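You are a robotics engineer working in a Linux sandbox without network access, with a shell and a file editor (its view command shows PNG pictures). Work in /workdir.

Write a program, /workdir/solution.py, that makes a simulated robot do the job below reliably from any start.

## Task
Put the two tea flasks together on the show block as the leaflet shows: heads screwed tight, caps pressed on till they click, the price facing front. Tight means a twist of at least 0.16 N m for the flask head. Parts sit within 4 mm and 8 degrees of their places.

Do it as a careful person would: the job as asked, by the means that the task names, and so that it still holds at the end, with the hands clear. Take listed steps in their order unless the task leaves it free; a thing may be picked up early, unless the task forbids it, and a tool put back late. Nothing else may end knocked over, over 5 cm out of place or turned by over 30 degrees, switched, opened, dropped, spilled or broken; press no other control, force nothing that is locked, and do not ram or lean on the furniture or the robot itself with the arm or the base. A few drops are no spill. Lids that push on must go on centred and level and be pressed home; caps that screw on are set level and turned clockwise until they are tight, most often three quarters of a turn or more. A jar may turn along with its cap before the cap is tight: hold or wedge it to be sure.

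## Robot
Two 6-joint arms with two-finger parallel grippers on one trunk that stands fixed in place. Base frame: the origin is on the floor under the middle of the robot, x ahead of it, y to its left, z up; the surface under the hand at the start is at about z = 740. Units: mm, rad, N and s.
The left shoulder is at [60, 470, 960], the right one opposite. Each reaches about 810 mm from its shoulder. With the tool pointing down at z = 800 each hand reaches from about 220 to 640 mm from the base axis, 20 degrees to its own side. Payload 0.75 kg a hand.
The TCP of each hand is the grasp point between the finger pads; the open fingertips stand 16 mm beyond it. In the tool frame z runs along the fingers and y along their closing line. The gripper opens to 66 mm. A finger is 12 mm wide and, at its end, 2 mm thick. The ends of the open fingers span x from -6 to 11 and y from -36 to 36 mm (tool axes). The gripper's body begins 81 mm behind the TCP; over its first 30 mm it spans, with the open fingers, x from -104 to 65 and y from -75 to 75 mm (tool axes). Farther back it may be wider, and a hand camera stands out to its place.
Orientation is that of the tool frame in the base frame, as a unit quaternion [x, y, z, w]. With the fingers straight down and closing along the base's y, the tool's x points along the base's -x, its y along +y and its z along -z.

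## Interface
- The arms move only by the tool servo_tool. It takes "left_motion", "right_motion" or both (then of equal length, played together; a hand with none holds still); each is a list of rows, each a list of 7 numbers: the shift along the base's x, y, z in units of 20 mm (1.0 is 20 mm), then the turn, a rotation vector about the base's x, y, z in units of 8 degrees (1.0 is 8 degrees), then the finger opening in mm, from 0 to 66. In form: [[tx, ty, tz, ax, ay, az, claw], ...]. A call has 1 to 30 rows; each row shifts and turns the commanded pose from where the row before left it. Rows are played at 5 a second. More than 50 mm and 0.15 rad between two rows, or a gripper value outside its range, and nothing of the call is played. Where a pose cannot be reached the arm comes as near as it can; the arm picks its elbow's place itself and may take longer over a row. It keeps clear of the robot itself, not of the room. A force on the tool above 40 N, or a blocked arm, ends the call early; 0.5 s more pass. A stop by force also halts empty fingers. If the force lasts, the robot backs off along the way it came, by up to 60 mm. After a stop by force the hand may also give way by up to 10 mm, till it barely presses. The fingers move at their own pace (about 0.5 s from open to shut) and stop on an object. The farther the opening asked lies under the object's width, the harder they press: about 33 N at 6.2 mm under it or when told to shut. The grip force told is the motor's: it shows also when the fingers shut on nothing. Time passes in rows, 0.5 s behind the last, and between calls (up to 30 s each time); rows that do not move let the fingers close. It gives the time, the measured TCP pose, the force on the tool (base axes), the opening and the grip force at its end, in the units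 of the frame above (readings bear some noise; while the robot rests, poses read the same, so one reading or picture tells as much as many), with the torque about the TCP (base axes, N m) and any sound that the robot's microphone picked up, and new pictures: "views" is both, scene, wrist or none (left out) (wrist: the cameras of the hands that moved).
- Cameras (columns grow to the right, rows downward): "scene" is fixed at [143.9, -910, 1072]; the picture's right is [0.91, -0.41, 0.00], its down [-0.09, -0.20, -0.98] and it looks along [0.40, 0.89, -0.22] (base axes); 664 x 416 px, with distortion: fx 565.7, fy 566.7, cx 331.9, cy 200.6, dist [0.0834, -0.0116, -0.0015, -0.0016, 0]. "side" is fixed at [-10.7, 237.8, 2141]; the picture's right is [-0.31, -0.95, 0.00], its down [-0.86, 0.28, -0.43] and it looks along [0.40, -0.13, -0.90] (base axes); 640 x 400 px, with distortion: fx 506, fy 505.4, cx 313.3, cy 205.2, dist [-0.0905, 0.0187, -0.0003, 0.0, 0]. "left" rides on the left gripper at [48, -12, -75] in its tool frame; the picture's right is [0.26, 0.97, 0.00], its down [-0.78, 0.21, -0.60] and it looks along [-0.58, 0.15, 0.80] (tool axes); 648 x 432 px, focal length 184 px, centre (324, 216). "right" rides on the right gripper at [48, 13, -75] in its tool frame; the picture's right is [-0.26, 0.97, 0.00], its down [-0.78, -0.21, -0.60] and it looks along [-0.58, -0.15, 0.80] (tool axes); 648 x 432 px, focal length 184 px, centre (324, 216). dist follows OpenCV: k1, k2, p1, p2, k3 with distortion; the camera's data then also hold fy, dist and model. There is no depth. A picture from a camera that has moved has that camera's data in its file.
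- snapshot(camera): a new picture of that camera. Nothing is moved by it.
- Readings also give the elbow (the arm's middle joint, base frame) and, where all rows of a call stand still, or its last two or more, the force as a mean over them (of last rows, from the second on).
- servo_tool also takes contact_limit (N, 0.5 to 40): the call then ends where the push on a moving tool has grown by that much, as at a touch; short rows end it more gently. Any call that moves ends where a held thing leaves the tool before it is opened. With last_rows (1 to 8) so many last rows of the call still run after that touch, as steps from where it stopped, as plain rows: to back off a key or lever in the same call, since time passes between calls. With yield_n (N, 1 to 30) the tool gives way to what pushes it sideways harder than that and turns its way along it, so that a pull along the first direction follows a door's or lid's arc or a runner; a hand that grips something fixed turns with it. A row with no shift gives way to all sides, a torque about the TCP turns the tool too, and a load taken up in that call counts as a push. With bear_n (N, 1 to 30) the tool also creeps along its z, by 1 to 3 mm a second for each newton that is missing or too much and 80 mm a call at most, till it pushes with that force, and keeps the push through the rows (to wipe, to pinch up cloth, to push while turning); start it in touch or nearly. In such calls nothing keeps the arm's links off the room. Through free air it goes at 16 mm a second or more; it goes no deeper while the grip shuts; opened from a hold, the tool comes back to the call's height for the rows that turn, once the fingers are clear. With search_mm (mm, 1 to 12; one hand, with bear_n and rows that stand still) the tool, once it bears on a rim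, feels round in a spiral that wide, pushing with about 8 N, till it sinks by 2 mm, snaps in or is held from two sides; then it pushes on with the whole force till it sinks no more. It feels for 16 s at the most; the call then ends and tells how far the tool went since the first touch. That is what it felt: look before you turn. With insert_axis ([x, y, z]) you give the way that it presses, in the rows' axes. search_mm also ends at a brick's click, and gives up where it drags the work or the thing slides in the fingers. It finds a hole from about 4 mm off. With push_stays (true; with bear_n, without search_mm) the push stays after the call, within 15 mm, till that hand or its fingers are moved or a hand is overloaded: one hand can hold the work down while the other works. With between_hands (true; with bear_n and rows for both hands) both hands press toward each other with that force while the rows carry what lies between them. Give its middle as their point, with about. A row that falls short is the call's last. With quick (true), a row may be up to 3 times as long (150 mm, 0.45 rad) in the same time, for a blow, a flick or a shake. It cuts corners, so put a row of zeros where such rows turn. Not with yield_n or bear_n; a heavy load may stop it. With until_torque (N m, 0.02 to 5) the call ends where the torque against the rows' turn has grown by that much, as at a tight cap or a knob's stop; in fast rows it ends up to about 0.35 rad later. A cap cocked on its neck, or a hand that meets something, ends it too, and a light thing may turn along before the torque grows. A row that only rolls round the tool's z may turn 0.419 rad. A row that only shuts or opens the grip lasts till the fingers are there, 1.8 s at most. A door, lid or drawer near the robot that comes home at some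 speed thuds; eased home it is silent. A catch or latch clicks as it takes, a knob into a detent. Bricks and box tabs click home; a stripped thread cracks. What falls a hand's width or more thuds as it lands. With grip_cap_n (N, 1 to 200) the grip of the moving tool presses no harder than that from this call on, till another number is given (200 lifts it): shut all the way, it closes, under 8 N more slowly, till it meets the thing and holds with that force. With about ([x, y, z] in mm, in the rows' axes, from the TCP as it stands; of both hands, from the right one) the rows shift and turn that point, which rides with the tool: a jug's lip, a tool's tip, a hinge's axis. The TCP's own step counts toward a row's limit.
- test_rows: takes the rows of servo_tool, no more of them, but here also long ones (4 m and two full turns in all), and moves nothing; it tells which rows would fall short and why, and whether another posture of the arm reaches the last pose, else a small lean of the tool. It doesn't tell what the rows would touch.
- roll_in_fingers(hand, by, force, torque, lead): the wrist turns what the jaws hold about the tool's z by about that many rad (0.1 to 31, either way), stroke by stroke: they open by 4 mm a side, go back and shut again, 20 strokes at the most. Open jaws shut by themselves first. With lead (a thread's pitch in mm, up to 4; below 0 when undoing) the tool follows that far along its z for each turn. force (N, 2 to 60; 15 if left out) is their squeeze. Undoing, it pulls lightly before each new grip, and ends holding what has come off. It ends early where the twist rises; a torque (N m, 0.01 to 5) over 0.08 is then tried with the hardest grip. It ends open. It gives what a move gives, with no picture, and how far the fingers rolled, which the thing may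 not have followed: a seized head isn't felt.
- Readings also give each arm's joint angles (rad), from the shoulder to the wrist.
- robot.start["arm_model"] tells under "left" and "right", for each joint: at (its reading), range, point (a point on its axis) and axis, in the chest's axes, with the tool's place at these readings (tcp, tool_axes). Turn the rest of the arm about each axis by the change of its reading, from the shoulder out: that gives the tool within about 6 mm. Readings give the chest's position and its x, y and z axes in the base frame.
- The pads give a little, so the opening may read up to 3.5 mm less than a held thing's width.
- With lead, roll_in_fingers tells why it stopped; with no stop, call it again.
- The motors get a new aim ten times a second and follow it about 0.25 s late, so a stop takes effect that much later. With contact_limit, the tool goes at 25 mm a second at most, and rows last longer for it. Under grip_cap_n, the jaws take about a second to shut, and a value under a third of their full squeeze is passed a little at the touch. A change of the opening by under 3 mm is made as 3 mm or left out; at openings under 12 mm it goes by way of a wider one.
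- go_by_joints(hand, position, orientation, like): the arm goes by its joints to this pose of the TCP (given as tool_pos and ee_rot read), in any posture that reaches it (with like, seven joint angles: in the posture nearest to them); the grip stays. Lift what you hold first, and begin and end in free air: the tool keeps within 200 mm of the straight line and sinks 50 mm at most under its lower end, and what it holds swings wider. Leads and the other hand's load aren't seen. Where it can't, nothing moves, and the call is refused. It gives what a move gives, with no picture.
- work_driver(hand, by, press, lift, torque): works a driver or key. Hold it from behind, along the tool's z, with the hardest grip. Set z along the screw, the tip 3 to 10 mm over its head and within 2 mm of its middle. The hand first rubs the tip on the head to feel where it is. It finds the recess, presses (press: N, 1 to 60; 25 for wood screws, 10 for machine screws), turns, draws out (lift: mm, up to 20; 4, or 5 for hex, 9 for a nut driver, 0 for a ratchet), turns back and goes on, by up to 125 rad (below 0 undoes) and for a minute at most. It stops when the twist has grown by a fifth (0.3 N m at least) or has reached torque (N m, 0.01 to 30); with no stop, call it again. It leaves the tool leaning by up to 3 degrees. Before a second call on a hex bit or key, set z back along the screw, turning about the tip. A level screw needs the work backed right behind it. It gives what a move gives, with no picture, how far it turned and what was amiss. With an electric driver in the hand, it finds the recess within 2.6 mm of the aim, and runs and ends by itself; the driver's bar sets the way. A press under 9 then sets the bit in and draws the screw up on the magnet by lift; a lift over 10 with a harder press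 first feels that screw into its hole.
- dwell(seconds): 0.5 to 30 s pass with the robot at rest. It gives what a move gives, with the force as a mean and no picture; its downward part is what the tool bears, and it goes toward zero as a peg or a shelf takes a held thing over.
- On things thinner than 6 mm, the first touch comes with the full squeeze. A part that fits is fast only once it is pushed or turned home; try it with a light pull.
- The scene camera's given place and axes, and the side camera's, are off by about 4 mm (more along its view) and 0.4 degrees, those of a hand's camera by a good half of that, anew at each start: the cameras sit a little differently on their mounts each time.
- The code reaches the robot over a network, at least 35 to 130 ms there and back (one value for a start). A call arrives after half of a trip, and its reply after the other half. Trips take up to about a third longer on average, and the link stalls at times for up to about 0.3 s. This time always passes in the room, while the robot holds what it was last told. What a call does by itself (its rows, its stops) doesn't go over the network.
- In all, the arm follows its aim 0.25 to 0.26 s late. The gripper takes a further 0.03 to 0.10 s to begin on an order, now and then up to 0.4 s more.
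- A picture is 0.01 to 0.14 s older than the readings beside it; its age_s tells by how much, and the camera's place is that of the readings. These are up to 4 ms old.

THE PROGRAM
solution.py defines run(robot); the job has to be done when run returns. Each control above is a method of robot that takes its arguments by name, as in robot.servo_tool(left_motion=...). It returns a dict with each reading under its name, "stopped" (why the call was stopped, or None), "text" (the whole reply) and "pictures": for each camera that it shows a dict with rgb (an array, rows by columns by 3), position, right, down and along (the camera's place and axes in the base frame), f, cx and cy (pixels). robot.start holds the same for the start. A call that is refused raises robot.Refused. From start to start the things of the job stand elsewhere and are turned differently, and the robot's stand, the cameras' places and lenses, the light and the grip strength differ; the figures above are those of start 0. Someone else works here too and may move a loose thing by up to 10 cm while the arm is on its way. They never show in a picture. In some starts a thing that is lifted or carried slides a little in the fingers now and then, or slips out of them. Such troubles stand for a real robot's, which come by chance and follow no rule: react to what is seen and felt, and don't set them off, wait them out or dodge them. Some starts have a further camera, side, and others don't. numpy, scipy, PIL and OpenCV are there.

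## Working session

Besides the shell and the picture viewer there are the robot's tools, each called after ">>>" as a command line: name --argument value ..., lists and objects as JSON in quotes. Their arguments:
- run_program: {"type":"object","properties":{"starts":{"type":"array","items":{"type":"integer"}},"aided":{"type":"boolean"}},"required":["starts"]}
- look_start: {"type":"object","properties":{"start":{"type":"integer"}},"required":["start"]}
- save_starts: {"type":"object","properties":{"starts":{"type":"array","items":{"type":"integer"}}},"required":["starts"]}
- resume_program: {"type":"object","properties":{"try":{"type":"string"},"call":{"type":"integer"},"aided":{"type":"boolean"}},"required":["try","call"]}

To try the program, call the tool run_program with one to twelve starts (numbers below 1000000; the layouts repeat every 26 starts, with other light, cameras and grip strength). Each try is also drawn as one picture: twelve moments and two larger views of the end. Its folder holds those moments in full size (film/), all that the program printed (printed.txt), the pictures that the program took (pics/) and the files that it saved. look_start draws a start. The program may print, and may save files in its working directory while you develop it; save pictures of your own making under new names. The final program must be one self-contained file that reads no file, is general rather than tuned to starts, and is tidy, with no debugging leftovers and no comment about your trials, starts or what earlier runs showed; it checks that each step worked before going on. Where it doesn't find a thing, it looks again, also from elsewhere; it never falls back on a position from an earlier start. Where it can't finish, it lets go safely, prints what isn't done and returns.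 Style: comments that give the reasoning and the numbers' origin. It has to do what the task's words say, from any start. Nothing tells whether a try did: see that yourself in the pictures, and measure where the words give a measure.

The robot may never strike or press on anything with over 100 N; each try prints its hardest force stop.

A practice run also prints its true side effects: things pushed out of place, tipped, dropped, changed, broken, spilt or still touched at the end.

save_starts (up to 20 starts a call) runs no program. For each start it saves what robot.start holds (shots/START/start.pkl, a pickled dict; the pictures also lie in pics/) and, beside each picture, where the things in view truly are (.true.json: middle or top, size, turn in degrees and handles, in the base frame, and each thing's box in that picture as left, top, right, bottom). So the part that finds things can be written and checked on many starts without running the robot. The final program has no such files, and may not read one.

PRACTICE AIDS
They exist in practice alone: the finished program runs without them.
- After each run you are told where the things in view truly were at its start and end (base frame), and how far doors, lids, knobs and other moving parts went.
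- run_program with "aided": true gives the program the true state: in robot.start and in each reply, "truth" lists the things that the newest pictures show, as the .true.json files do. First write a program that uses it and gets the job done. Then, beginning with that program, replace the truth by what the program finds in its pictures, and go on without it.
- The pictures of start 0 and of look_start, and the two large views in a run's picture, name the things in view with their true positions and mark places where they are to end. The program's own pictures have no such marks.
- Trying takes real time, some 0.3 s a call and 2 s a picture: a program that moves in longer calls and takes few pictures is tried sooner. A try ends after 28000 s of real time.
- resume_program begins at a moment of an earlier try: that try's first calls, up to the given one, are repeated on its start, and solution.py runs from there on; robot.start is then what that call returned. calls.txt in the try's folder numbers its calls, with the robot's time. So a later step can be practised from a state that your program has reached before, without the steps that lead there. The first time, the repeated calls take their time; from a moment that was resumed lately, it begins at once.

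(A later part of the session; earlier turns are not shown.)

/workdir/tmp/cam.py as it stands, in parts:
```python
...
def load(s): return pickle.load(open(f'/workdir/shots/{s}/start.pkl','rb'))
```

View /workdir/tmp/m.png

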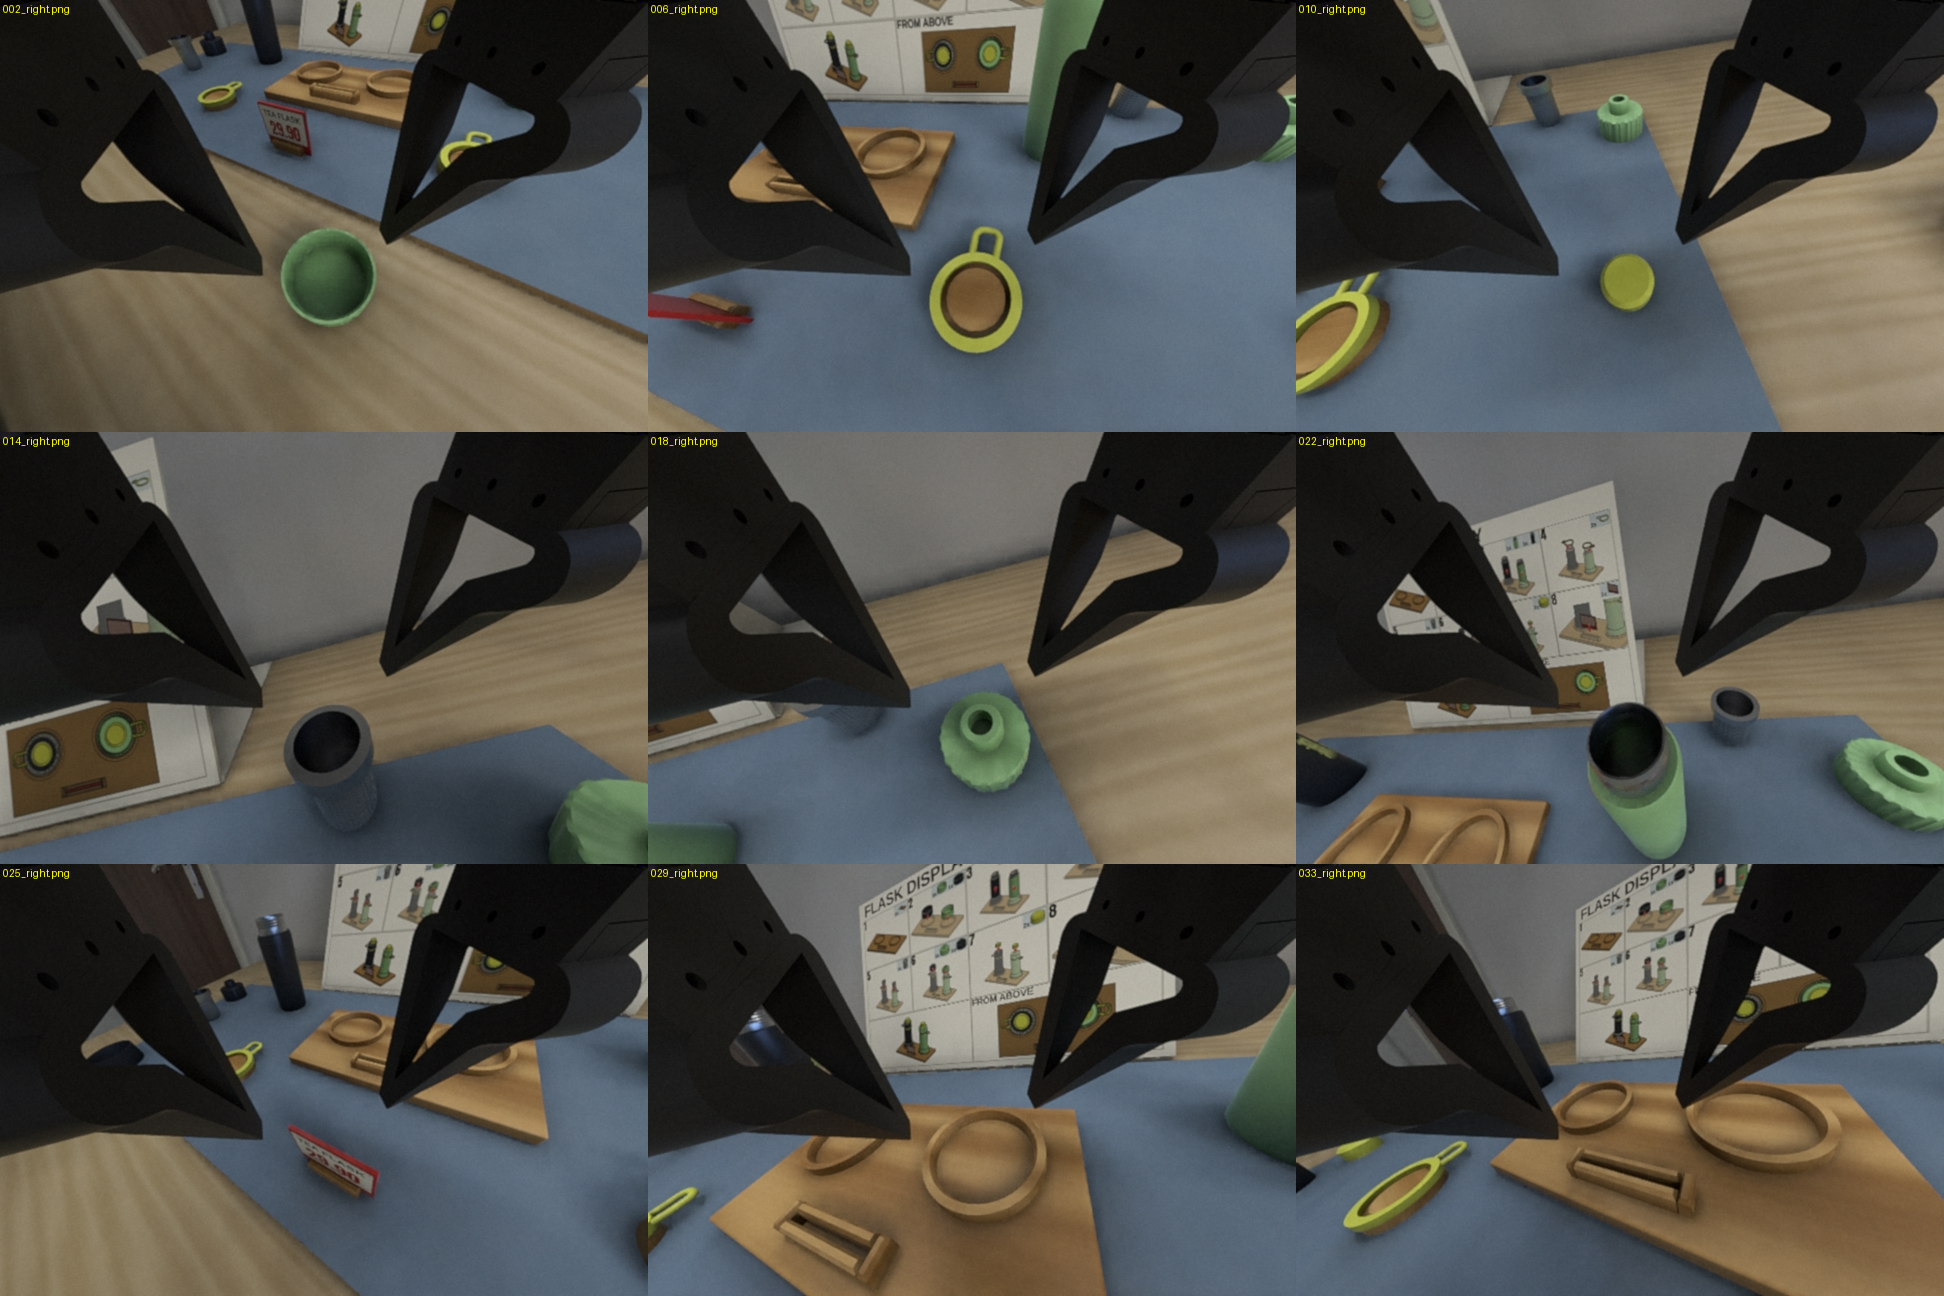

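```bash
cd /workdir; cat > tmp/kin.py <<'E'
import numpy as np
from scipy.spatial.transform import Rotation as Rot
SH={'left':np.array([60,470,960.]),'right':np.array([60,-470,960.])}
SG={'left':np.array([-1,1,1,-1,1,-1.]),'right':np.array([1,1,1,1,1,1.])}
def Rz(a): c,s=np.cos(a),np.sin(a); return np.array([[c,-s,0],[s,c,0],[0,0,1]])
def Ry(a): c,s=np.cos(a),np.sin(a); return np.array([[c,0,s],[0,1,0],[-s,0,c]])
def Rx(a): c,s=np.cos(a),np.sin(a); return np.array([[1,0,0],[0,c,-s],[0,s,c]])
UP=np.array([59.55,0,300]); L1=np.linalg.norm(UP); A1=np.arctan2(59.55,300); L2=300.; L3=199.7
def fk(h,q,jac=False):
    R0=Rz(q[0]);R1=R0@Ry(q[1]);R2=R1@Ry(q[2]);R3=R2@Rz(q[3]);R4=R3@Ry(q[4]);R=R4@Rz(q[5])
    e=SH[h]+R1@UP; w=e+R2[:,2]*L2; p=w+R[:,2]*L3
    if not jac: return p,R
    A=np.array([[0,0,1],R0[:,1],R1[:,1],R2[:,2],R3[:,1],R[:,2]]);P=np.array([SH[h],SH[h],e,w,w,w])
    return p,R,np.vstack([np.cross(A,p-P).T,A.T])
def ik(h,p,R,near=None):
    w=p-L3*R[:,2]-SH[h]; q0=np.arctan2(w[1],w[0]); r=np.hypot(w[0],w[1]); d=np.linalg.norm(w)
    c=np.clip((d*d-L1*L1-L2*L2)/(2*L1*L2),-1,1); b=np.arccos(c)
    a=np.arctan2(r,w[2])-np.arctan2(L2*np.sin(b),L1+L2*np.cos(b))
    q1=a-A1;q2=b+A1
    M=(Rz(q0)@Ry(q1+q2)).T@R
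    q4=np.arccos(np.clip(M[2,2],-1,1));q3=np.arctan2(M[1,2],M[0,2]);q5=np.arctan2(M[2,1],-M[2,0])
    return np.array([q0,q1,q2,q3,q4,q5])
def qread(h,r): return np.array(r[h+'_joint angles'])[[0,1,3,4,5,6]]*SG[h]
E
cd tmp; python3 - <<'E'
from kin import *; import pickle
np.set_printoptions(precision=2,suppress=True,linewidth=170)
st,log=pickle.load(open('../runs/006_start0/log.pkl','rb'))
prev={}
for l in log[:66]:
    h=l['h'];r=l['r'];q=qread(h,r);qc=ik(h,*l['cmd'])
    p,R,J=fk(h,q,True)
    q2=ik(h,np.array(r[h+'_tool_pos']),Rot.from_quat(r[h+'_ee_rot']).as_matrix())
    J=J.copy();J[:3]/=1000
    tau=J.T@np.r_[r[h+'_contact_force'],r[h+'_torque']]
    dq=q-prev.get(h,q);prev[h]=q
    print(h[0],'dq',(dq*1000).round().astype(int),'c-q',((qc-q)*1000).round().astype(int),'tau',tau,'fk',(p-r[h+'_tool_pos']).round(1))
E
```

```text
r dq [0 0 0 0 0 0] c-q [  7  17   3 -16 -16   7] tau [ 0.25 -1.81 -2.03  0.05 -0.3  -0.  ] fk [-0.1 -0.1 -0.4]
r dq [  -1  315    4    1 -302  -12] c-q [  8  29 -36 -17  -5  19] tau [0.12 0.88 4.51 0.01 2.99 0.01] fk [ 0.3 -0.1  0.1]
r dq [   1 -275    7    0  296    5] c-q [  7 -23  -8 -17 -10  14] tau [-0.32  2.76  2.03 -0.12 -0.09  0.  ] fk [-0.1 -0.1 -0.1]
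r dq [-326  202 -374    2  135    4] c-q [  4  18 -21 -19   0  10] tau [ 0.06  1.86  5.44 -0.09  3.35 -0.03] fk [-0.4  0.1  0.1]
r dq [  -4  304  -64    0 -232   -2] c-q [  8  20 -37 -19   6  12] tau [0.54 1.66 5.32 0.05 3.9  0.01] fk [-0.2 -0.  -0.3]
r dq [   0 -258   52    0  227    2] c-q [  8 -28  -9 -19   5  10] tau [ 0.53  0.71 -2.69  0.19 -2.74 -0.03] fk [ 0.2 -0.5 -0.3]
r dq [-371 -309  459   -2 -147   -6] c-q [  9 -22   7 -17 -21  16] tau [ 0.19 -0.26 -4.79  0.03 -2.94 -0.  ] fk [-0.1 -0.  -0.2]
r dq [  -4  284    5    6 -311   -8] c-q [ 13  22 -26 -23  -9  24] tau [-0.01  0.82  4.21 -0.12  2.72 -0.03] fk [0.3 0.3 0.2]
r dq [   4 -290   18   -2  295    7] c-q [  9 -16 -16 -21  -5  17] tau [-0.14  2.37  1.52 -0.06 -0.38 -0.02] fk [-0.1  0.3  0.2]
r dq [  14  589 -964    3 -104    0] c-q [  9  11 -17 -24  -5  17] tau [-0.29  3.04  6.12 -0.12  4.75 -0.06] fk [0.  0.2 0.1]
r dq [   1  202   14    6 -327  -11] c-q [  8  10 -19 -30 -13  28] tau [0.05 1.   4.8  0.03 4.23 0.04] fk [-0.1 -0.1 -0.2]
r dq [   2 -157   -7   -2  316    5] c-q [  6 -34 -24 -28   6  23] tau [ 0.22  4.49  2.87  0.03  0.68 -0.06] fk [-0.1  0.5 -0.6]
r dq [-127  -38    2   -7  349   13] c-q [  4 -38  -9 -21  -4  10] tau [ 0.2   1.06 -1.87  0.14 -2.75  0.  ] fk [-0.3  0.5 -0.8]
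r dq [  -6  174  -12   -2 -263   -6] c-q [ 10  15 -25 -19 -10  16] tau [-0.34  2.57  5.72 -0.19  4.92 -0.03] fk [ 0.1 -1.   0.3]
r dq [   2 -180   33    2  247    4] c-q [  8 -32 -30 -21  12  12] tau [0.21 3.85 2.38 0.08 0.28 0.05] fk [-0.  -0.3 -0.1]
r dq [288 -12 -39   2 -85   0] c-q [ 12  -1 -14 -23  -4  12] tau [-0.04  3.51  6.12  0.02  4.63  0.03] fk [-0.1  0.   0.1]
r dq [   0   58    0    0 -224   -9] c-q [ 12   9 -19 -23   0  21] tau [ 0.13 -2.79 -2.55  0.01 -1.16 -0.04] fk [ 0.1 -0.4 -0.8]
r dq [  2  -9 -19  -2 224   5] c-q [ 10 -50   5 -21  -4  16] tau [ 0.01  3.78  1.47  0.04 -0.6   0.01] fk [-0.1  0.1 -0.1]
r dq [492 -86  54  -5 127   7] c-q [ 10  19 -32 -16  10   9] tau [ 0.11  2.64  5.97 -0.04  4.8   0.  ] fk [ 0.6 -0.2  0.7]
r dq [   0  199   -5    5 -265  -10] c-q [ 10  12 -24 -21  -9  19] tau [ 0.23  2.73  6.17 -0.09  5.24 -0.02] fk [ 0.4 -0.1  0.3]
r dq [   0 -143  -12   -2  274    7] c-q [ 10 -37 -15 -19   1  12] tau [ 0.32  3.88  2.5   0.01  0.37 -0.01] fk [ 0.4 -0.2  0.7]
r dq [-232  -17   -2    2 -298   -5] c-q [  5  12 -29 -21   3  17] tau [-0.02  2.48  6.15 -0.09  5.12  0.02] fk [-0.1 -0.  -0.4]
r dq [  -2  216   30    2 -343   -2] c-q [  7  24 -50 -23   3  19] tau [-0.35  1.87  5.47 -0.06  4.55  0.04] fk [ 0.4 -0.1  0. ]
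r dq [   2 -178  -21    1  330    2] c-q [  5 -26 -38 -24  16  17] tau [0.21 3.98 2.95 0.12 0.96 0.03] fk [-0.1  0.3  0.2]
r dq [112  -3   5  -3 -52   0] c-q [  8 -30 -16 -21  -5  17] tau [-0.86 -2.05 -6.49 -0.13 -5.53  0.  ] fk [ 0.2 -0.1 -0.8]
r dq [   0  171   53   14 -361  -14] c-q [  8  38 -76 -35  20  31] tau [ 0.14  1.61  5.13 -0.11  4.13 -0.08] fk [-0.4  0.1 -0.1]
r dq [   0 -164  -51  -12  356    8] c-q [  8 -37 -18 -23   0  23] tau [-0.34  4.4   2.84 -0.09  0.67 -0.01] fk [ 0.3 -0.  -0.3]
r dq [ -96  -84  508   33 -702  -35] c-q [  6 -16 -16 -56  -6  58] tau [ 0.52  0.6  -3.62  0.   -2.07 -0.08] fk [ 0.1 -0.1 -0.1]
r dq [-2  0  0  3 -2 -5] c-q [  6 -12 -24 -56  -1  59] tau [ 0.18  0.85 -1.15 -0.03 -0.68 -0.06] fk [ 0.3 -0.4 -0.2]
r dq [-2  0  0  4  0 -5] c-q [  6  -8 -31 -57   3  60] tau [ 0.38  2.48  2.47 -0.08  0.97 -0.09] fk [-0.1  0.1 -0.2]
r dq [-2 -2 -4  2  0 -4] c-q [  6  -2 -35 -56   7  60] tau [ 0.36  2.52  3.71 -0.08  1.62 -0.06] fk [0.6 0.1 1.2]
r dq [-1  0 -7  1  6 -3] c-q [  6   2 -36 -55   4  59] tau [ 0.6   2.36  3.93 -0.02  1.79 -0.03] fk [ 0.2 -0.3  0.8]
r dq [-2  0 -8  2  3 -2] c-q [  6   6 -35 -54   5  57] tau [ 0.57  1.65  4.03 -0.02  1.97 -0.03] fk [ 0.1 -0.7  0.2]
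r dq [ 0  0 -2  0  0  0] c-q [  8   2 -26 -57   1  61] tau [-0.41  1.03  1.65 -0.07  0.83 -0.  ] fk [ 0.3 -0.5  0.8]
r dq [0 0 0 0 0 0] c-q [  9  -2 -18 -59  -2  65] tau [-0.2  -1.33 -2.39  0.03 -1.04  0.02] fk [ 0.3 -0.5  0.8]
r dq [ 2  0  7 -2 -3  4] c-q [  9  -6 -17 -60  -3  65] tau [-0.33 -0.77 -3.47  0.06 -1.79  0.05] fk [-0.3  0.3  0.7]
r dq [ 1  0  5 -3 -2  5] c-q [ 10 -10 -15 -60  -5  64] tau [ 0.13 -0.06 -3.05  0.11 -1.62  0.05] fk [ 0.  -0.3  0.3]
r dq [ 2  0  2 -2 -2  5] c-q [ 10 -14  -9 -61  -6  63] tau [-0.65 -0.84 -3.81  0.02 -1.93  0.06] fk [ 0.4 -0.1  0.4]
r dq [ 2  0 10 -2 -5  2] c-q [ 10 -18 -12 -62  -5  65] tau [-0.76 -0.11 -3.51  0.   -1.9   0.05] fk [-0.2 -0.   0. ]
r dq [ 2  0  6 -3 -2  5] c-q [ 10 -22 -11 -62  -6  64] tau [-0.66 -0.05 -3.89  0.01 -2.12  0.04] fk [ 0.  -0.1  0.2]
r dq [ 1  0  1 -4  0  5] c-q [ 11 -18 -18 -62  -3  64] tau [-0.2   0.62 -2.05  0.05 -1.2   0.05] fk [ 0.5 -0.6 -0.3]
r dq [ 2  0  0 -3  0  2] c-q [ 11 -15 -24 -62   0  67] tau [-0.38  2.07  1.55 -0.02  0.51  0.03] fk [-0.1 -0.2 -0.6]
r dq [ 4 -2 -1 -5  0  7] c-q [  9 -10 -29 -61   3  65] tau [-0.75  2.51  2.65 -0.08  1.06  0.02] fk [-0.1  0.6  0.9]
r dq [ 1  0 -7 -4  2  5] c-q [ 10  -7 -28 -60   4  65] tau [-0.37  2.59  3.87 -0.01  1.69  0.06] fk [ 0.  -0.4  0.6]
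r dq [ 0  0 -2 -2  0  2] c-q [ 13  -4 -32 -61   7  68] tau [-0.3   2.84  4.25 -0.    1.88  0.06] fk [ 0.7 -0.5  0.8]
r dq [0 0 0 0 2 0] c-q [ 10  -7 -26 -58   2  63] tau [-0.25  1.91  2.43 -0.01  0.97  0.03] fk [ 0.3 -0.9  0.1]
r dq [ 0  0  0  2 -2 -3] c-q [  8 -10 -20 -57   1  61] tau [ 1.09  0.09 -1.28  0.06 -0.67 -0.07] fk [ 0.5 -0.8  0.3]
r dq [0 0 0 2 0 0] c-q [  6 -13 -14 -55  -2  56] tau [-0.03 -0.11 -3.23 -0.05 -1.82 -0.06] fk [ 0.5 -0.6  0.2]
r dq [-1  0  3  5  0 -9] c-q [  5 -16 -11 -57  -5  60] tau [ 0.22 -0.38 -3.49 -0.03 -1.84 -0.08] fk [-0.3  0.3  0.4]
r dq [-4  0  7  5 -4 -5] c-q [  7 -20 -12 -58  -4  60] tau [ 0.78  0.06 -3.7   0.03 -1.99 -0.08] fk [ 0.2 -0.1  0.3]
r dq [-2 -1  9  6 -3 -6] c-q [  6 -22 -15 -60  -4  61] tau [ 0.1   0.17 -3.94  0.01 -2.15 -0.02] fk [-0.1 -0.1 -0. ]
r dq [-1  0  3  3 -2 -5] c-q [  5 -25 -12 -60  -5  61] tau [-0.4   0.6  -3.91 -0.06 -2.2  -0.03] fk [0.3 0.7 0.4]
r dq [-2  0  2  2  0 -3] c-q [  7 -27 -14 -62  -2  64] tau [ 0.58  1.82 -1.94  0.1  -1.4   0.01] fk [ 0.3 -0.1 -0.5]
r dq [0 0 0 0 0 0] c-q [  7 -30 -15 -62   2  64] tau [-0.22  1.8  -1.64  0.02 -1.44  0.04] fk [ 0.3 -0.  -0.7]
r dq [ 0 -2  0  0  4  0] c-q [  7 -30 -16 -62   1  64] tau [-0.06  2.44 -1.15  0.06 -1.25  0.04] fk [-0.1 -0.3  0.3]
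r dq [ 0 -2  0  0  1  0] c-q [  7 -31 -17 -62   3  64] tau [ 0.22  2.94 -1.08  0.1  -1.3   0.05] fk [ 0.2 -0.  -0.1]
r dq [ 0 -3  0  0  2  0] c-q [  7 -30 -18 -62   5  64] tau [-0.06  3.12 -0.92  0.06 -1.24  0.05] fk [0.2 0.  0.2]
r dq [ 0  0  0 -2  2  3] c-q [  7 -28 -17 -60  -1  61] tau [-0.36  1.54 -3.05  0.06 -2.03  0.06] fk [-0.  -0.1 -0.5]
r dq [ 0 -2  2  0 -2  0] c-q [  7 -23 -18 -60  -2  61] tau [-0.06  0.96 -3.18  0.06 -1.83  0.02] fk [ 0.1 -0.   0.3]
r dq [ 0  0  0 -2  0  0] c-q [  7 -21 -17 -58  -5  61] tau [ 0.24  1.05 -2.44  0.01 -1.43 -0.04] fk [ 0.2 -0.1  0.1]
r dq [ 0  0  0  2 -3 -2] c-q [  7 -18 -16 -60  -6  63] tau [ 0.06  0.35 -2.82 -0.08 -1.52 -0.09] fk [-0.  -0.4 -0.1]
r dq [ 0  0  2  0 -4  0] c-q [  7 -16 -18 -60  -5  63] tau [-0.6   0.59 -2.46 -0.07 -1.35 -0.02] fk [-0.4 -0.7 -0.9]
r dq [ 0  0  0  0 -2  0] c-q [  7 -13 -17 -60  -6  63] tau [ 0.31  1.03 -1.19  0.01 -0.66 -0.04] fk [-0.2 -0.4 -0.9]
r dq [ 0 -2  0  0 -5  0] c-q [  7  -9 -16 -60  -5  63] tau [ 0.39 -0.44 -3.09  0.01 -1.51 -0.05] fk [ 0.  -0.5  0.3]
r dq [ 370 -457 -173  -64 1332 1109] c-q [  4 -22 -19   2  17   5] tau [-0.06  3.18  2.41 -0.11  0.    0.  ] fk [ 0.2 -0.2 -0. ]
l dq [0 0 0 0 0 0] c-q [ -8  14   4  16 -11 -14] tau [-0.66 -1.39 -1.86 -0.33 -0.18  0.02] fk [-0.5  0.2 -0.4]
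```

```bash
cd /workdir; cat > tmp/ov.py <<'E'
import numpy as np, cv2, pickle
from scipy.spatial.transform import Rotation as Rot
def camRt(c):
    R=np.array([c['right'],c['down'],c['along']],float).T
    return Rot.from_matrix(R).as_matrix(),np.array(c['position'],float)
def proj(c,X,R=None,t=None):
    if R is None: R,t=camRt(c)
    Y=(X-t)@R; z=Y[:,2]; zz=np.maximum(z,1e-3); x=Y[:,0]/zz;y=Y[:,1]/zz
    if 'dist' in c:
        k1,k2,p1,p2,k3=c['dist'];r2=x*x+y*y;g=1+k1*r2+k2*r2*r2+k3*r2**3
        x,y=x*g+2*p1*x*y+p2*(r2+2*x*x),y*g+p1*(r2+2*y*y)+2*p2*x*y
    return np.c_[c['f']*x+c['cx'],c.get('fy',c['f'])*y+c['cy']],z
def line(a,b,st=4):
    a=np.array(a,float);b=np.array(b,float);n=max(2,int(np.linalg.norm(b-a)/st));return a+(b-a)*((np.arange(n)+.5)/n)[:,None]
def rect(cx,cy,sx,sy,z,st=4):
    P=[(cx-sx/2,cy-sy/2,z),(cx+sx/2,cy-sy/2,z),(cx+sx/2,cy+sy/2,z),(cx-sx/2,cy+sy/2,z)]
    return np.vstack([line(P[i],P[(i+1)%4],st) for i in range(4)])
def circ(cx,cy,r,z,n=48):
    a=np.arange(n)*2*np.pi/n;return np.c_[cx+r*np.cos(a),cy+r*np.sin(a),np.full(n,z)]
def draw(c,Xs,R=None,t=None,sc=2,crop=None,rot=True,gain=1.3):
    im=np.clip(c['rgb'][...,::-1]*gain,0,255).astype(np.uint8)
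    im=cv2.resize(im,None,fx=sc,fy=sc,interpolation=cv2.INTER_CUBIC)
    for X in Xs:
        uv,z=proj(c,X,R,t)
        for (u,v),d in zip(uv,z):
            if d>10 and abs(u)<2000 and abs(v)<2000: cv2.circle(im,(int((u+.5)*sc),int((v+.5)*sc)),1,(255,0,255),-1)
    if crop: im=im[crop[1]*sc:crop[3]*sc,crop[0]*sc:crop[2]*sc]
    return im[::-1,::-1].copy() if rot else im
def grid(ims,cols,f='/workdir/tmp/m.png'):
    H=max(i.shape[0] for i in ims);W=max(i.shape[1] for i in ims)
    m=np.zeros((H*((len(ims)+cols-1)//cols),W*cols,3),np.uint8)
    for k,i in enumerate(ims): m[k//cols*H:k//cols*H+i.shape[0],k%cols*W:k%cols*W+i.shape[1]]=i
    cv2.imwrite(f,m)
E
cd tmp; python3 - <<'E'
from ov import *
st,log=pickle.load(open('../runs/006_start0/log.pkl','rb'))
X=[rect(553,0,340,860,748,8),rect(575.5,0,125,230,760),circ(590,55,36,768),circ(590,-55,36,768),circ(484+-11,-175,27,762),circ(473,175,27,762)]
L=[l for l in log if l['r'].get('pictures')]
print([(i,l['tag']) for i,l in enumerate(L)])
grid([draw(L[i]['r']['pictures'][L[i]['h']],X,sc=1) for i in [0,2,3,13,14,15,19,33,34]],3)
E
```

```text
[(0, 'flask boot hi'), (1, 'flask boot'), (2, 'carry ring hi'), (3, 'carry ring'), (4, 'spout cap hi'), (5, 'spout cap'), (6, 'tea strainer hi'), (7, 'tea strainer'), (8, 'flask head hi'), (9, 'flask head'), (10, 'tea flask hi'), (11, 'tea flask'), (12, 'price sign hi'), (13, 'price sign'), (14, 'seat hi'), (15, 'seat'), (16, 'slot hi'), (17, 'slot'), (18, 'step'), (19, 'flask boot hi'), (20, 'flask boot'), (21, 'carry ring hi'), (22, 'carry ring'), (23, 'spout cap hi'), (24, 'spout cap'), (25, 'tea strainer hi'), (26, 'tea strainer'), (27, 'flask head hi'), (28, 'flask head'), (29, 'tea flask hi'), (30, 'tea flask'), (31, 'price sign hi'), (32, 'price sign'), (33, 'seat hi'), (34, 'seat'),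 (35, 'slot hi'), (36, 'slot'), (37, 'step')]
```

View /workdir/tmp/m.png

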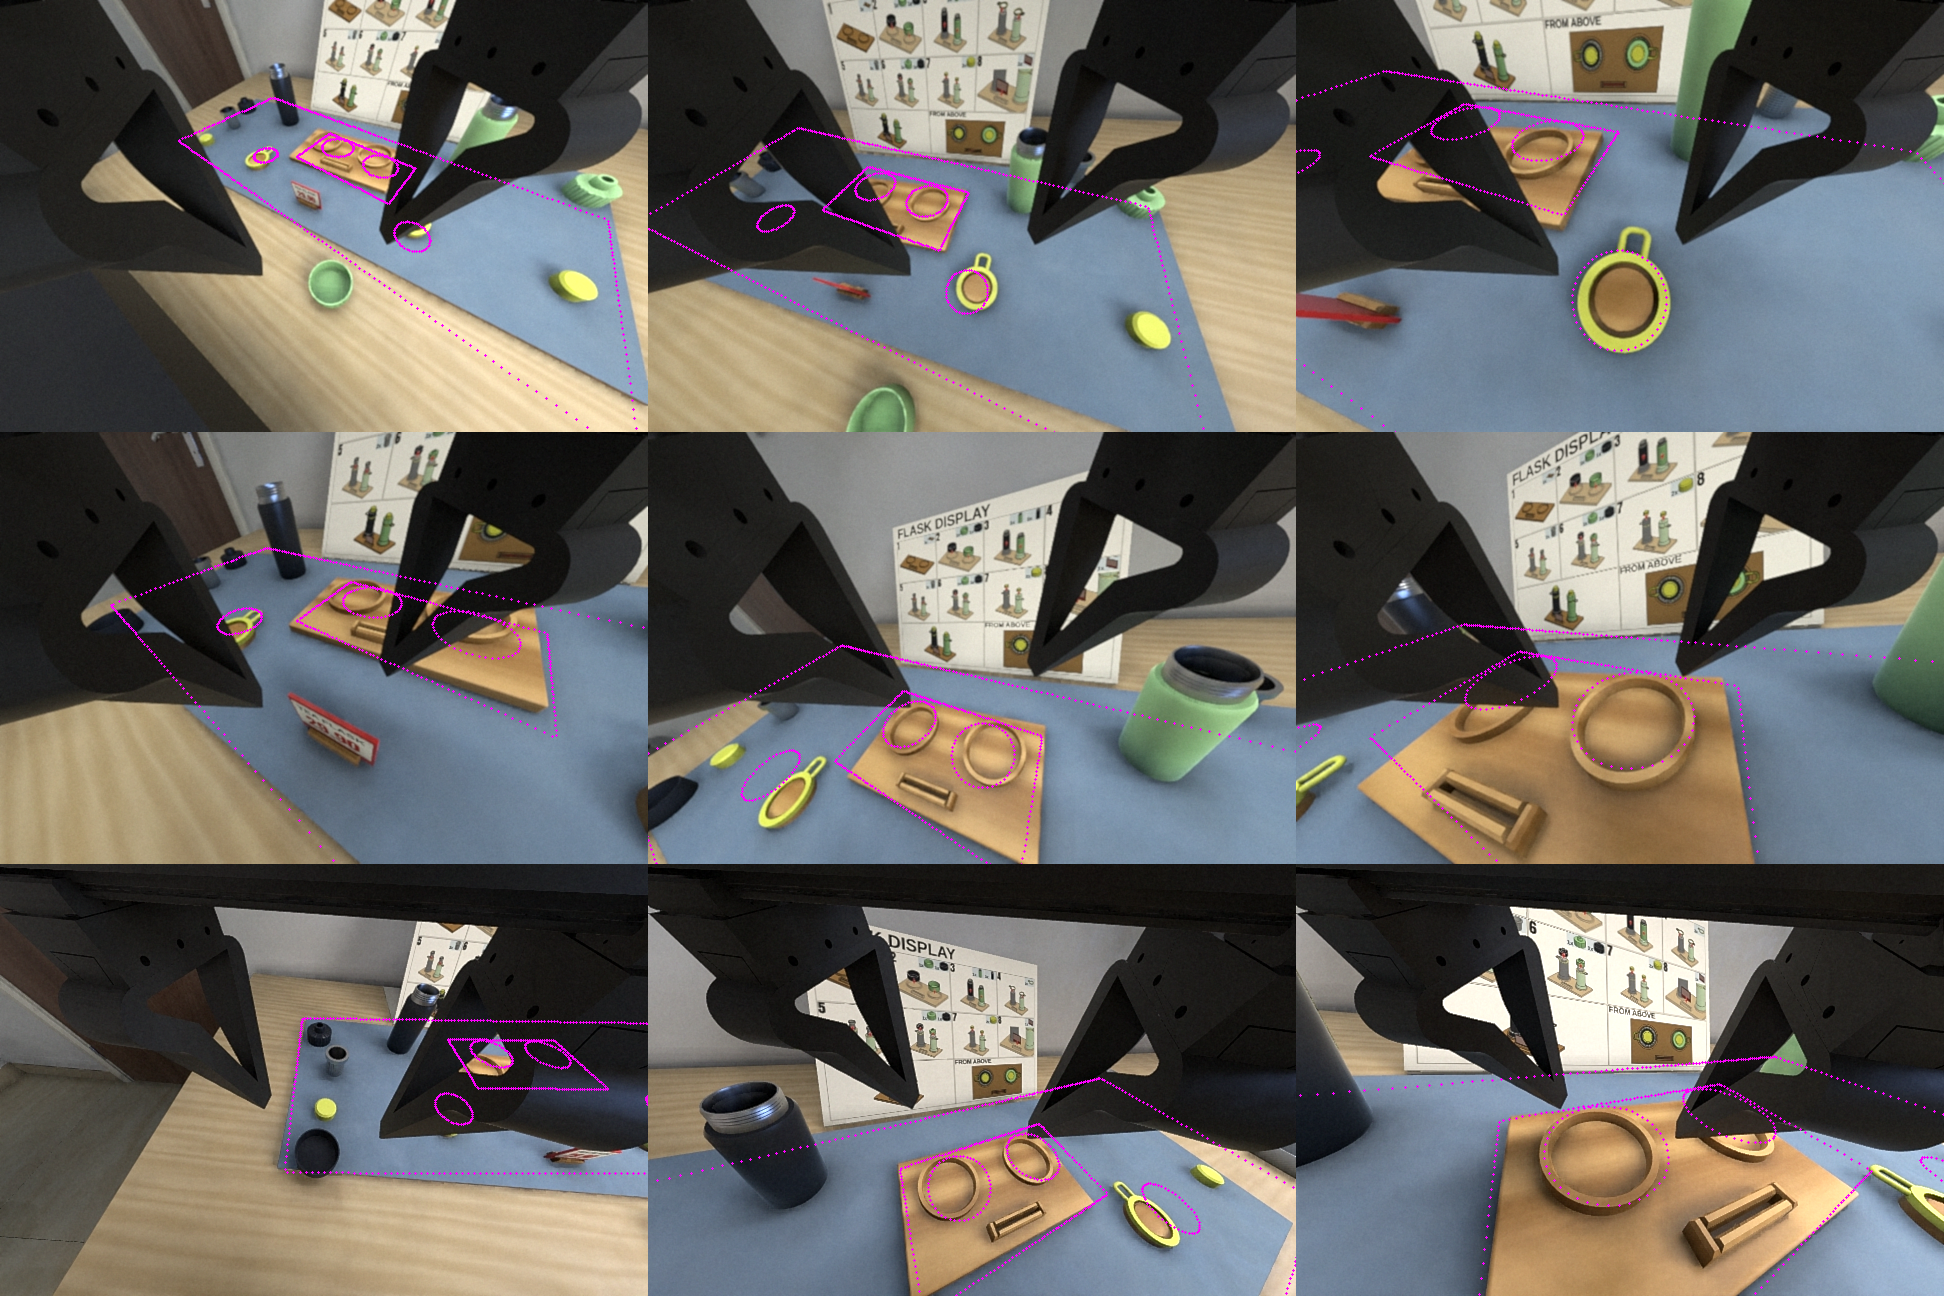

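```bash
cd /workdir/tmp; python3 - <<'E'
from ov import *
st,log=pickle.load(open('../runs/006_start0/log.pkl','rb'))
L=[l for l in log if l['r'].get('pictures')]
def z(i,cx,cy,w=80,sc=4,g=1.5):
    cx=648-cx;cy=432-cy
    return draw(L[i]['r']['pictures'][L[i]['h']],[],sc=sc,crop=(max(0,cx-w),max(0,cy-w),cx+w,cy+w),gain=g)
grid([z(34,445,350),z(34,300,290),z(15,190,352),z(33,500,345),z(7,330,335),z(9,337,310),z(14,550,270),z(3,328,290),z(13,335,300)],3)
E
```

```text
(no output)
```

View /workdir/tmp/m.png

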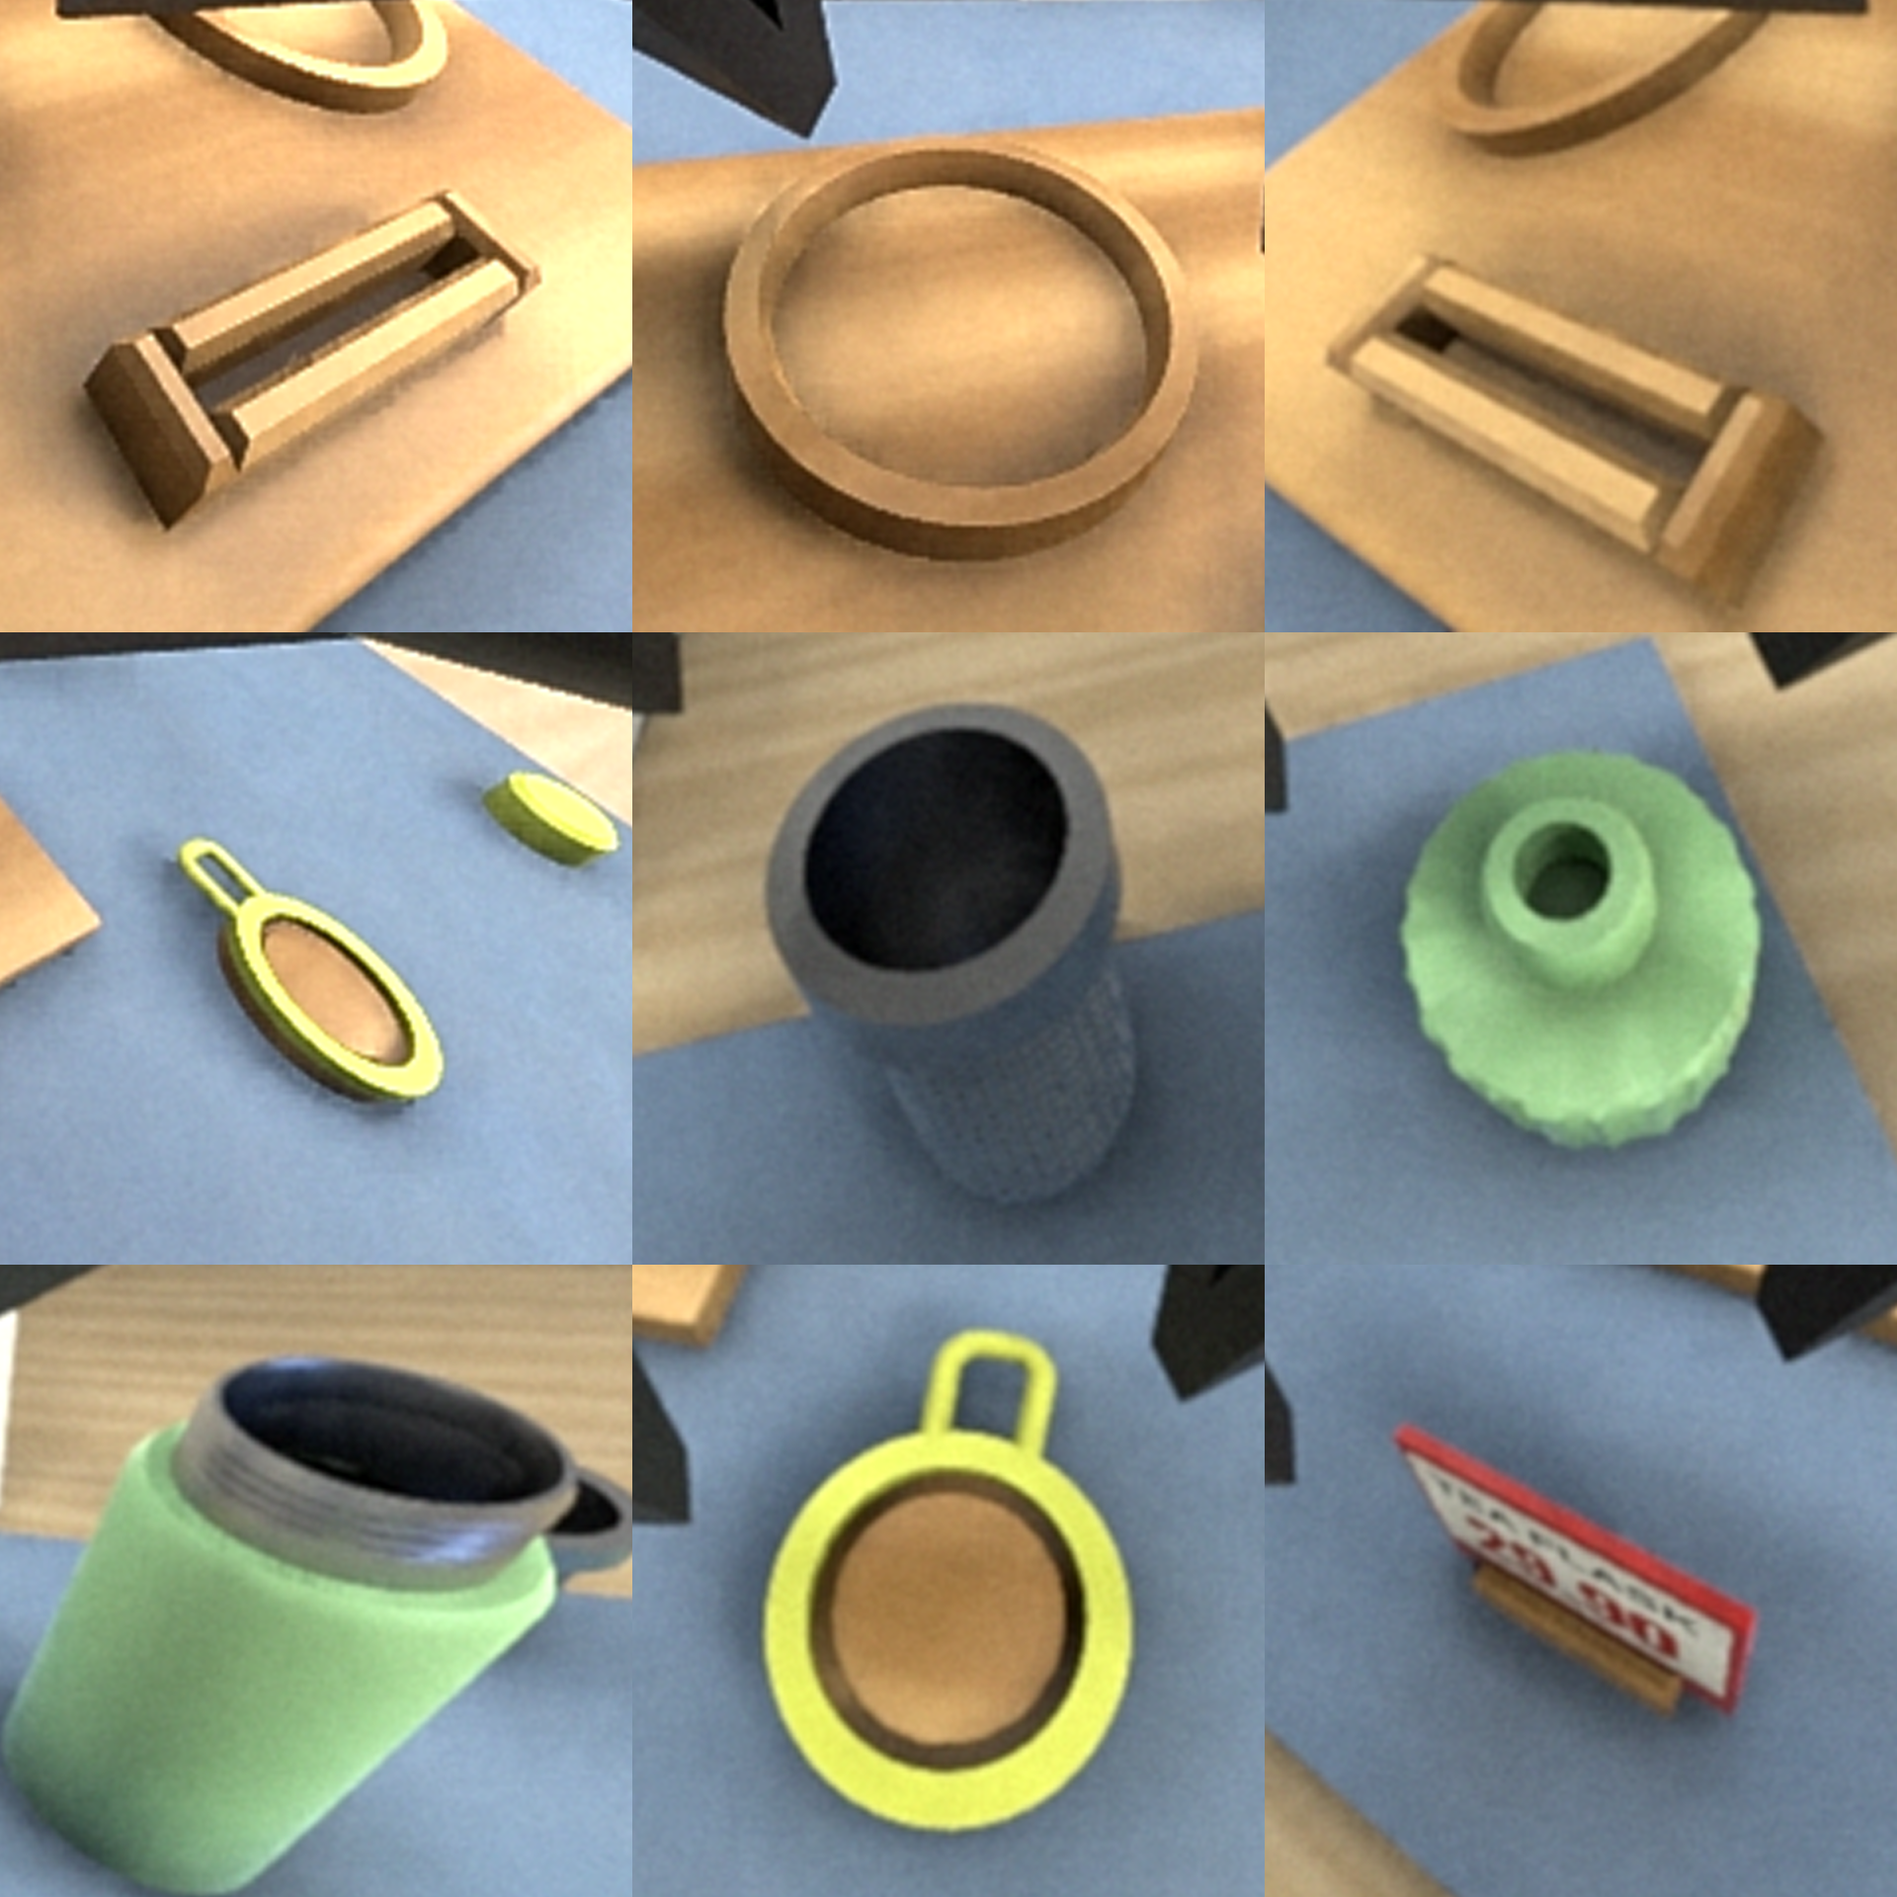

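```bash
cd /workdir/tmp; python3 - <<'E'
from ov import *; from cam import load
np.set_printoptions(precision=2,suppress=True,linewidth=170)
ims=[]
for s in range(26):
    d=load(s); o=[]
    for h in ['left','right']:
        c=d['pictures'][h];R,t=camRt(c);Q=Rot.from_quat(d[h+'_ee_rot']).as_matrix()
        o.append(f"{(Q.T@(t-d[h+'_tool_pos'])).round(0)} {Q.T@R[:,2]} {Q.T@R[:,0]} f{c['f']} {c['rgb'].shape[:2]} {'dist' in c}")
    print(s,*o)
    if s in (1,2,3,5,6,9,11,14,17): ims.append(draw(d['pictures']['left' if s%2 else 'right'],[],sc=1,gain=1))
grid(ims,3)
E
```

```text
0 [ 48. -13. -76.] [-0.58  0.15  0.8 ] [0.26 0.97 0.  ] f184.5 (432, 648) False [ 48.  13. -75.] [-0.58 -0.15  0.8 ] [-0.26  0.97  0.  ] f184.5 (432, 648) False
1 [ 48. -12. -76.] [-0.58  0.15  0.8 ] [ 0.25  0.97 -0.  ] f184.5 (432, 648) False [ 47.  12. -75.] [-0.58 -0.15  0.8 ] [-0.26  0.97 -0.  ] f184.5 (432, 648) False
2 [ 48. -13. -76.] [-0.58  0.15  0.8 ] [ 0.26  0.97 -0.  ] f184.5 (432, 648) False [ 48.  13. -75.] [-0.58 -0.15  0.8 ] [-0.26  0.97  0.  ] f184.5 (432, 648) False
3 [ 47. -13. -76.] [-0.58  0.15  0.8 ] [ 0.26  0.97 -0.  ] f184.5 (432, 648) False [ 49.  13. -75.] [-0.58 -0.15  0.8 ] [-0.26  0.97 -0.  ] f184.5 (432, 648) False
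4 [ 47. -13. -76.] [-0.58  0.15  0.8 ] [ 0.25  0.97 -0.  ] f184.5 (432, 648) False [ 49.  13. -75.] [-0.58 -0.15  0.8 ] [-0.26  0.97 -0.  ] f184.5 (432, 648) False
5 [ 48. -13. -76.] [-0.58  0.15  0.8 ] [0.26 0.97 0.  ] f184.5 (432, 648) False [ 47.  13. -75.] [-0.58 -0.15  0.8 ] [-0.26  0.97  0.  ] f184.5 (432, 648) False
6 [ 47. -13. -76.] [-0.58  0.15  0.8 ] [0.26 0.97 0.  ] f184.5 (432, 648) False [ 49.  12. -75.] [-0.58 -0.15  0.8 ] [-0.26  0.97  0.  ] f184.5 (432, 648) False
7 [ 48. -13. -75.] [-0.58  0.15  0.8 ] [0.25 0.97 0.  ] f184.5 (432, 648) False [ 47.  13. -75.] [-0.58 -0.16  0.8 ] [-0.26  0.97  0.  ] f184.5 (432, 648) False
8 [ 48. -13. -76.] [-0.58  0.15  0.8 ] [ 0.26  0.97 -0.  ] f184.5 (432, 648) False [ 48.  13. -75.] [-0.58 -0.15  0.8 ] [-0.26  0.97  0.  ] f184.5 (432, 648) False
9 [ 48. -13. -75.] [-0.58  0.15  0.8 ] [0.26 0.97 0.  ] f184.5 (432, 648) False [ 47.  13. -75.] [-0.58 -0.15  0.8 ] [-0.26  0.97  0.  ] f184.5 (432, 648) False
10 [ 48. -13. -76.] [-0.58  0.15  0.8 ] [ 0.26  0.97 -0.  ] f184.5 (432, 648) False [ 47.  12. -75.] [-0.58 -0.15  0.8 ] [-0.26  0.97  0.  ] f184.5 (432, 648) False
11 [ 48. -12. -76.] [-0.58  0.15  0.8 ] [ 0.26  0.97 -0.  ] f184.5 (432, 648) False [ 47.  12. -75.] [-0.58 -0.15  0.8 ] [-0.26  0.97  0.  ] f184.5 (432, 648) False
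12 [ 48. -13. -76.] [-0.57  0.15  0.8 ] [ 0.25  0.97 -0.  ] f184.5 (432, 648) False [ 47.  12. -75.] [-0.58 -0.15  0.8 ] [-0.26  0.97  0.  ] f184.5 (432, 648) False
13 [ 48. -13. -76.] [-0.58  0.16  0.8 ] [ 0.26  0.97 -0.  ] f184.5 (432, 648) False [ 48.  13. -75.] [-0.58 -0.15  0.8 ] [-0.26  0.97 -0.  ] f184.5 (432, 648) False
14 [ 48. -12. -76.] [-0.58  0.15  0.8 ] [ 0.26  0.97 -0.  ] f184.5 (432, 648) False [ 47.  12. -75.] [-0.58 -0.15  0.8 ] [-0.26  0.97 -0.  ] f184.5 (432, 648) False
15 [ 48. -13. -76.] [-0.58  0.15  0.8 ] [0.26 0.97 0.  ] f184.5 (432, 648) False [ 48.  13. -75.] [-0.57 -0.15  0.8 ] [-0.26  0.97  0.  ] f184.5 (432, 648) False
16 [ 48. -13. -76.] [-0.58  0.15  0.8 ] [ 0.26  0.97 -0.  ] f184.5 (432, 648) False [ 48.  13. -75.] [-0.58 -0.15  0.8 ] [-0.26  0.97  0.  ] f184.5 (432, 648) False
17 [ 48. -13. -76.] [-0.58  0.15  0.8 ] [0.26 0.97 0.  ] f184.5 (432, 648) False [ 47.  12. -75.] [-0.58 -0.15  0.8 ] [-0.26  0.97  0.  ] f184.5 (432, 648) False
18 [ 48. -12. -76.] [-0.58  0.15  0.8 ] [ 0.26  0.97 -0.  ] f184.5 (432, 648) False [ 47.  12. -75.] [-0.58 -0.15  0.8 ] [-0.26  0.97  0.  ] f184.5 (432, 648) False
19 [ 48. -13. -76.] [-0.58  0.15  0.8 ] [0.25 0.97 0.  ] f184.5 (432, 648) False [ 48.  13. -75.] [-0.58 -0.15  0.8 ] [-0.26  0.97  0.  ] f184.5 (432, 648) False
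20 [ 47. -13. -76.] [-0.58  0.15  0.8 ] [ 0.26  0.97 -0.  ] f184.5 (432, 648) False [ 48.  13. -75.] [-0.58 -0.15  0.8 ] [-0.26  0.97  0.  ] f184.5 (432, 648) False
21 [ 48. -13. -76.] [-0.58  0.15  0.8 ] [ 0.26  0.97 -0.  ] f184.5 (432, 648) False [ 48.  13. -75.] [-0.58 -0.15  0.8 ] [-0.26  0.97  0.  ] f184.5 (432, 648) False
22 [ 48. -13. -75.] [-0.58  0.15  0.8 ] [0.26 0.97 0.  ] f184.5 (432, 648) False [ 47.  13. -75.] [-0.58 -0.15  0.8 ] [-0.26  0.97  0.  ] f184.5 (432, 648) False
23 [ 48. -12. -76.] [-0.58  0.15  0.8 ] [0.25 0.97 0.  ] f184.5 (432, 648) False [ 48.  12. -75.] [-0.58 -0.16  0.8 ] [-0.26  0.97  0.  ] f184.5 (432, 648) False
24 [ 48. -12. -76.] [-0.58  0.15  0.8 ] [ 0.26  0.97 -0.  ] f184.5 (432, 648) False [ 47.  13. -76.] [-0.58 -0.15  0.8 ] [-0.26  0.97  0.  ] f184.5 (432, 648) False
25 [ 48. -13. -76.] [-0.58  0.15  0.8 ] [0.26 0.97 0.  ] f184.5 (432, 648) False [ 47.  13. -75.] [-0.58 -0.15  0.8 ] [-0.26  0.97 -0.  ] f184.5 (432, 648) False
```

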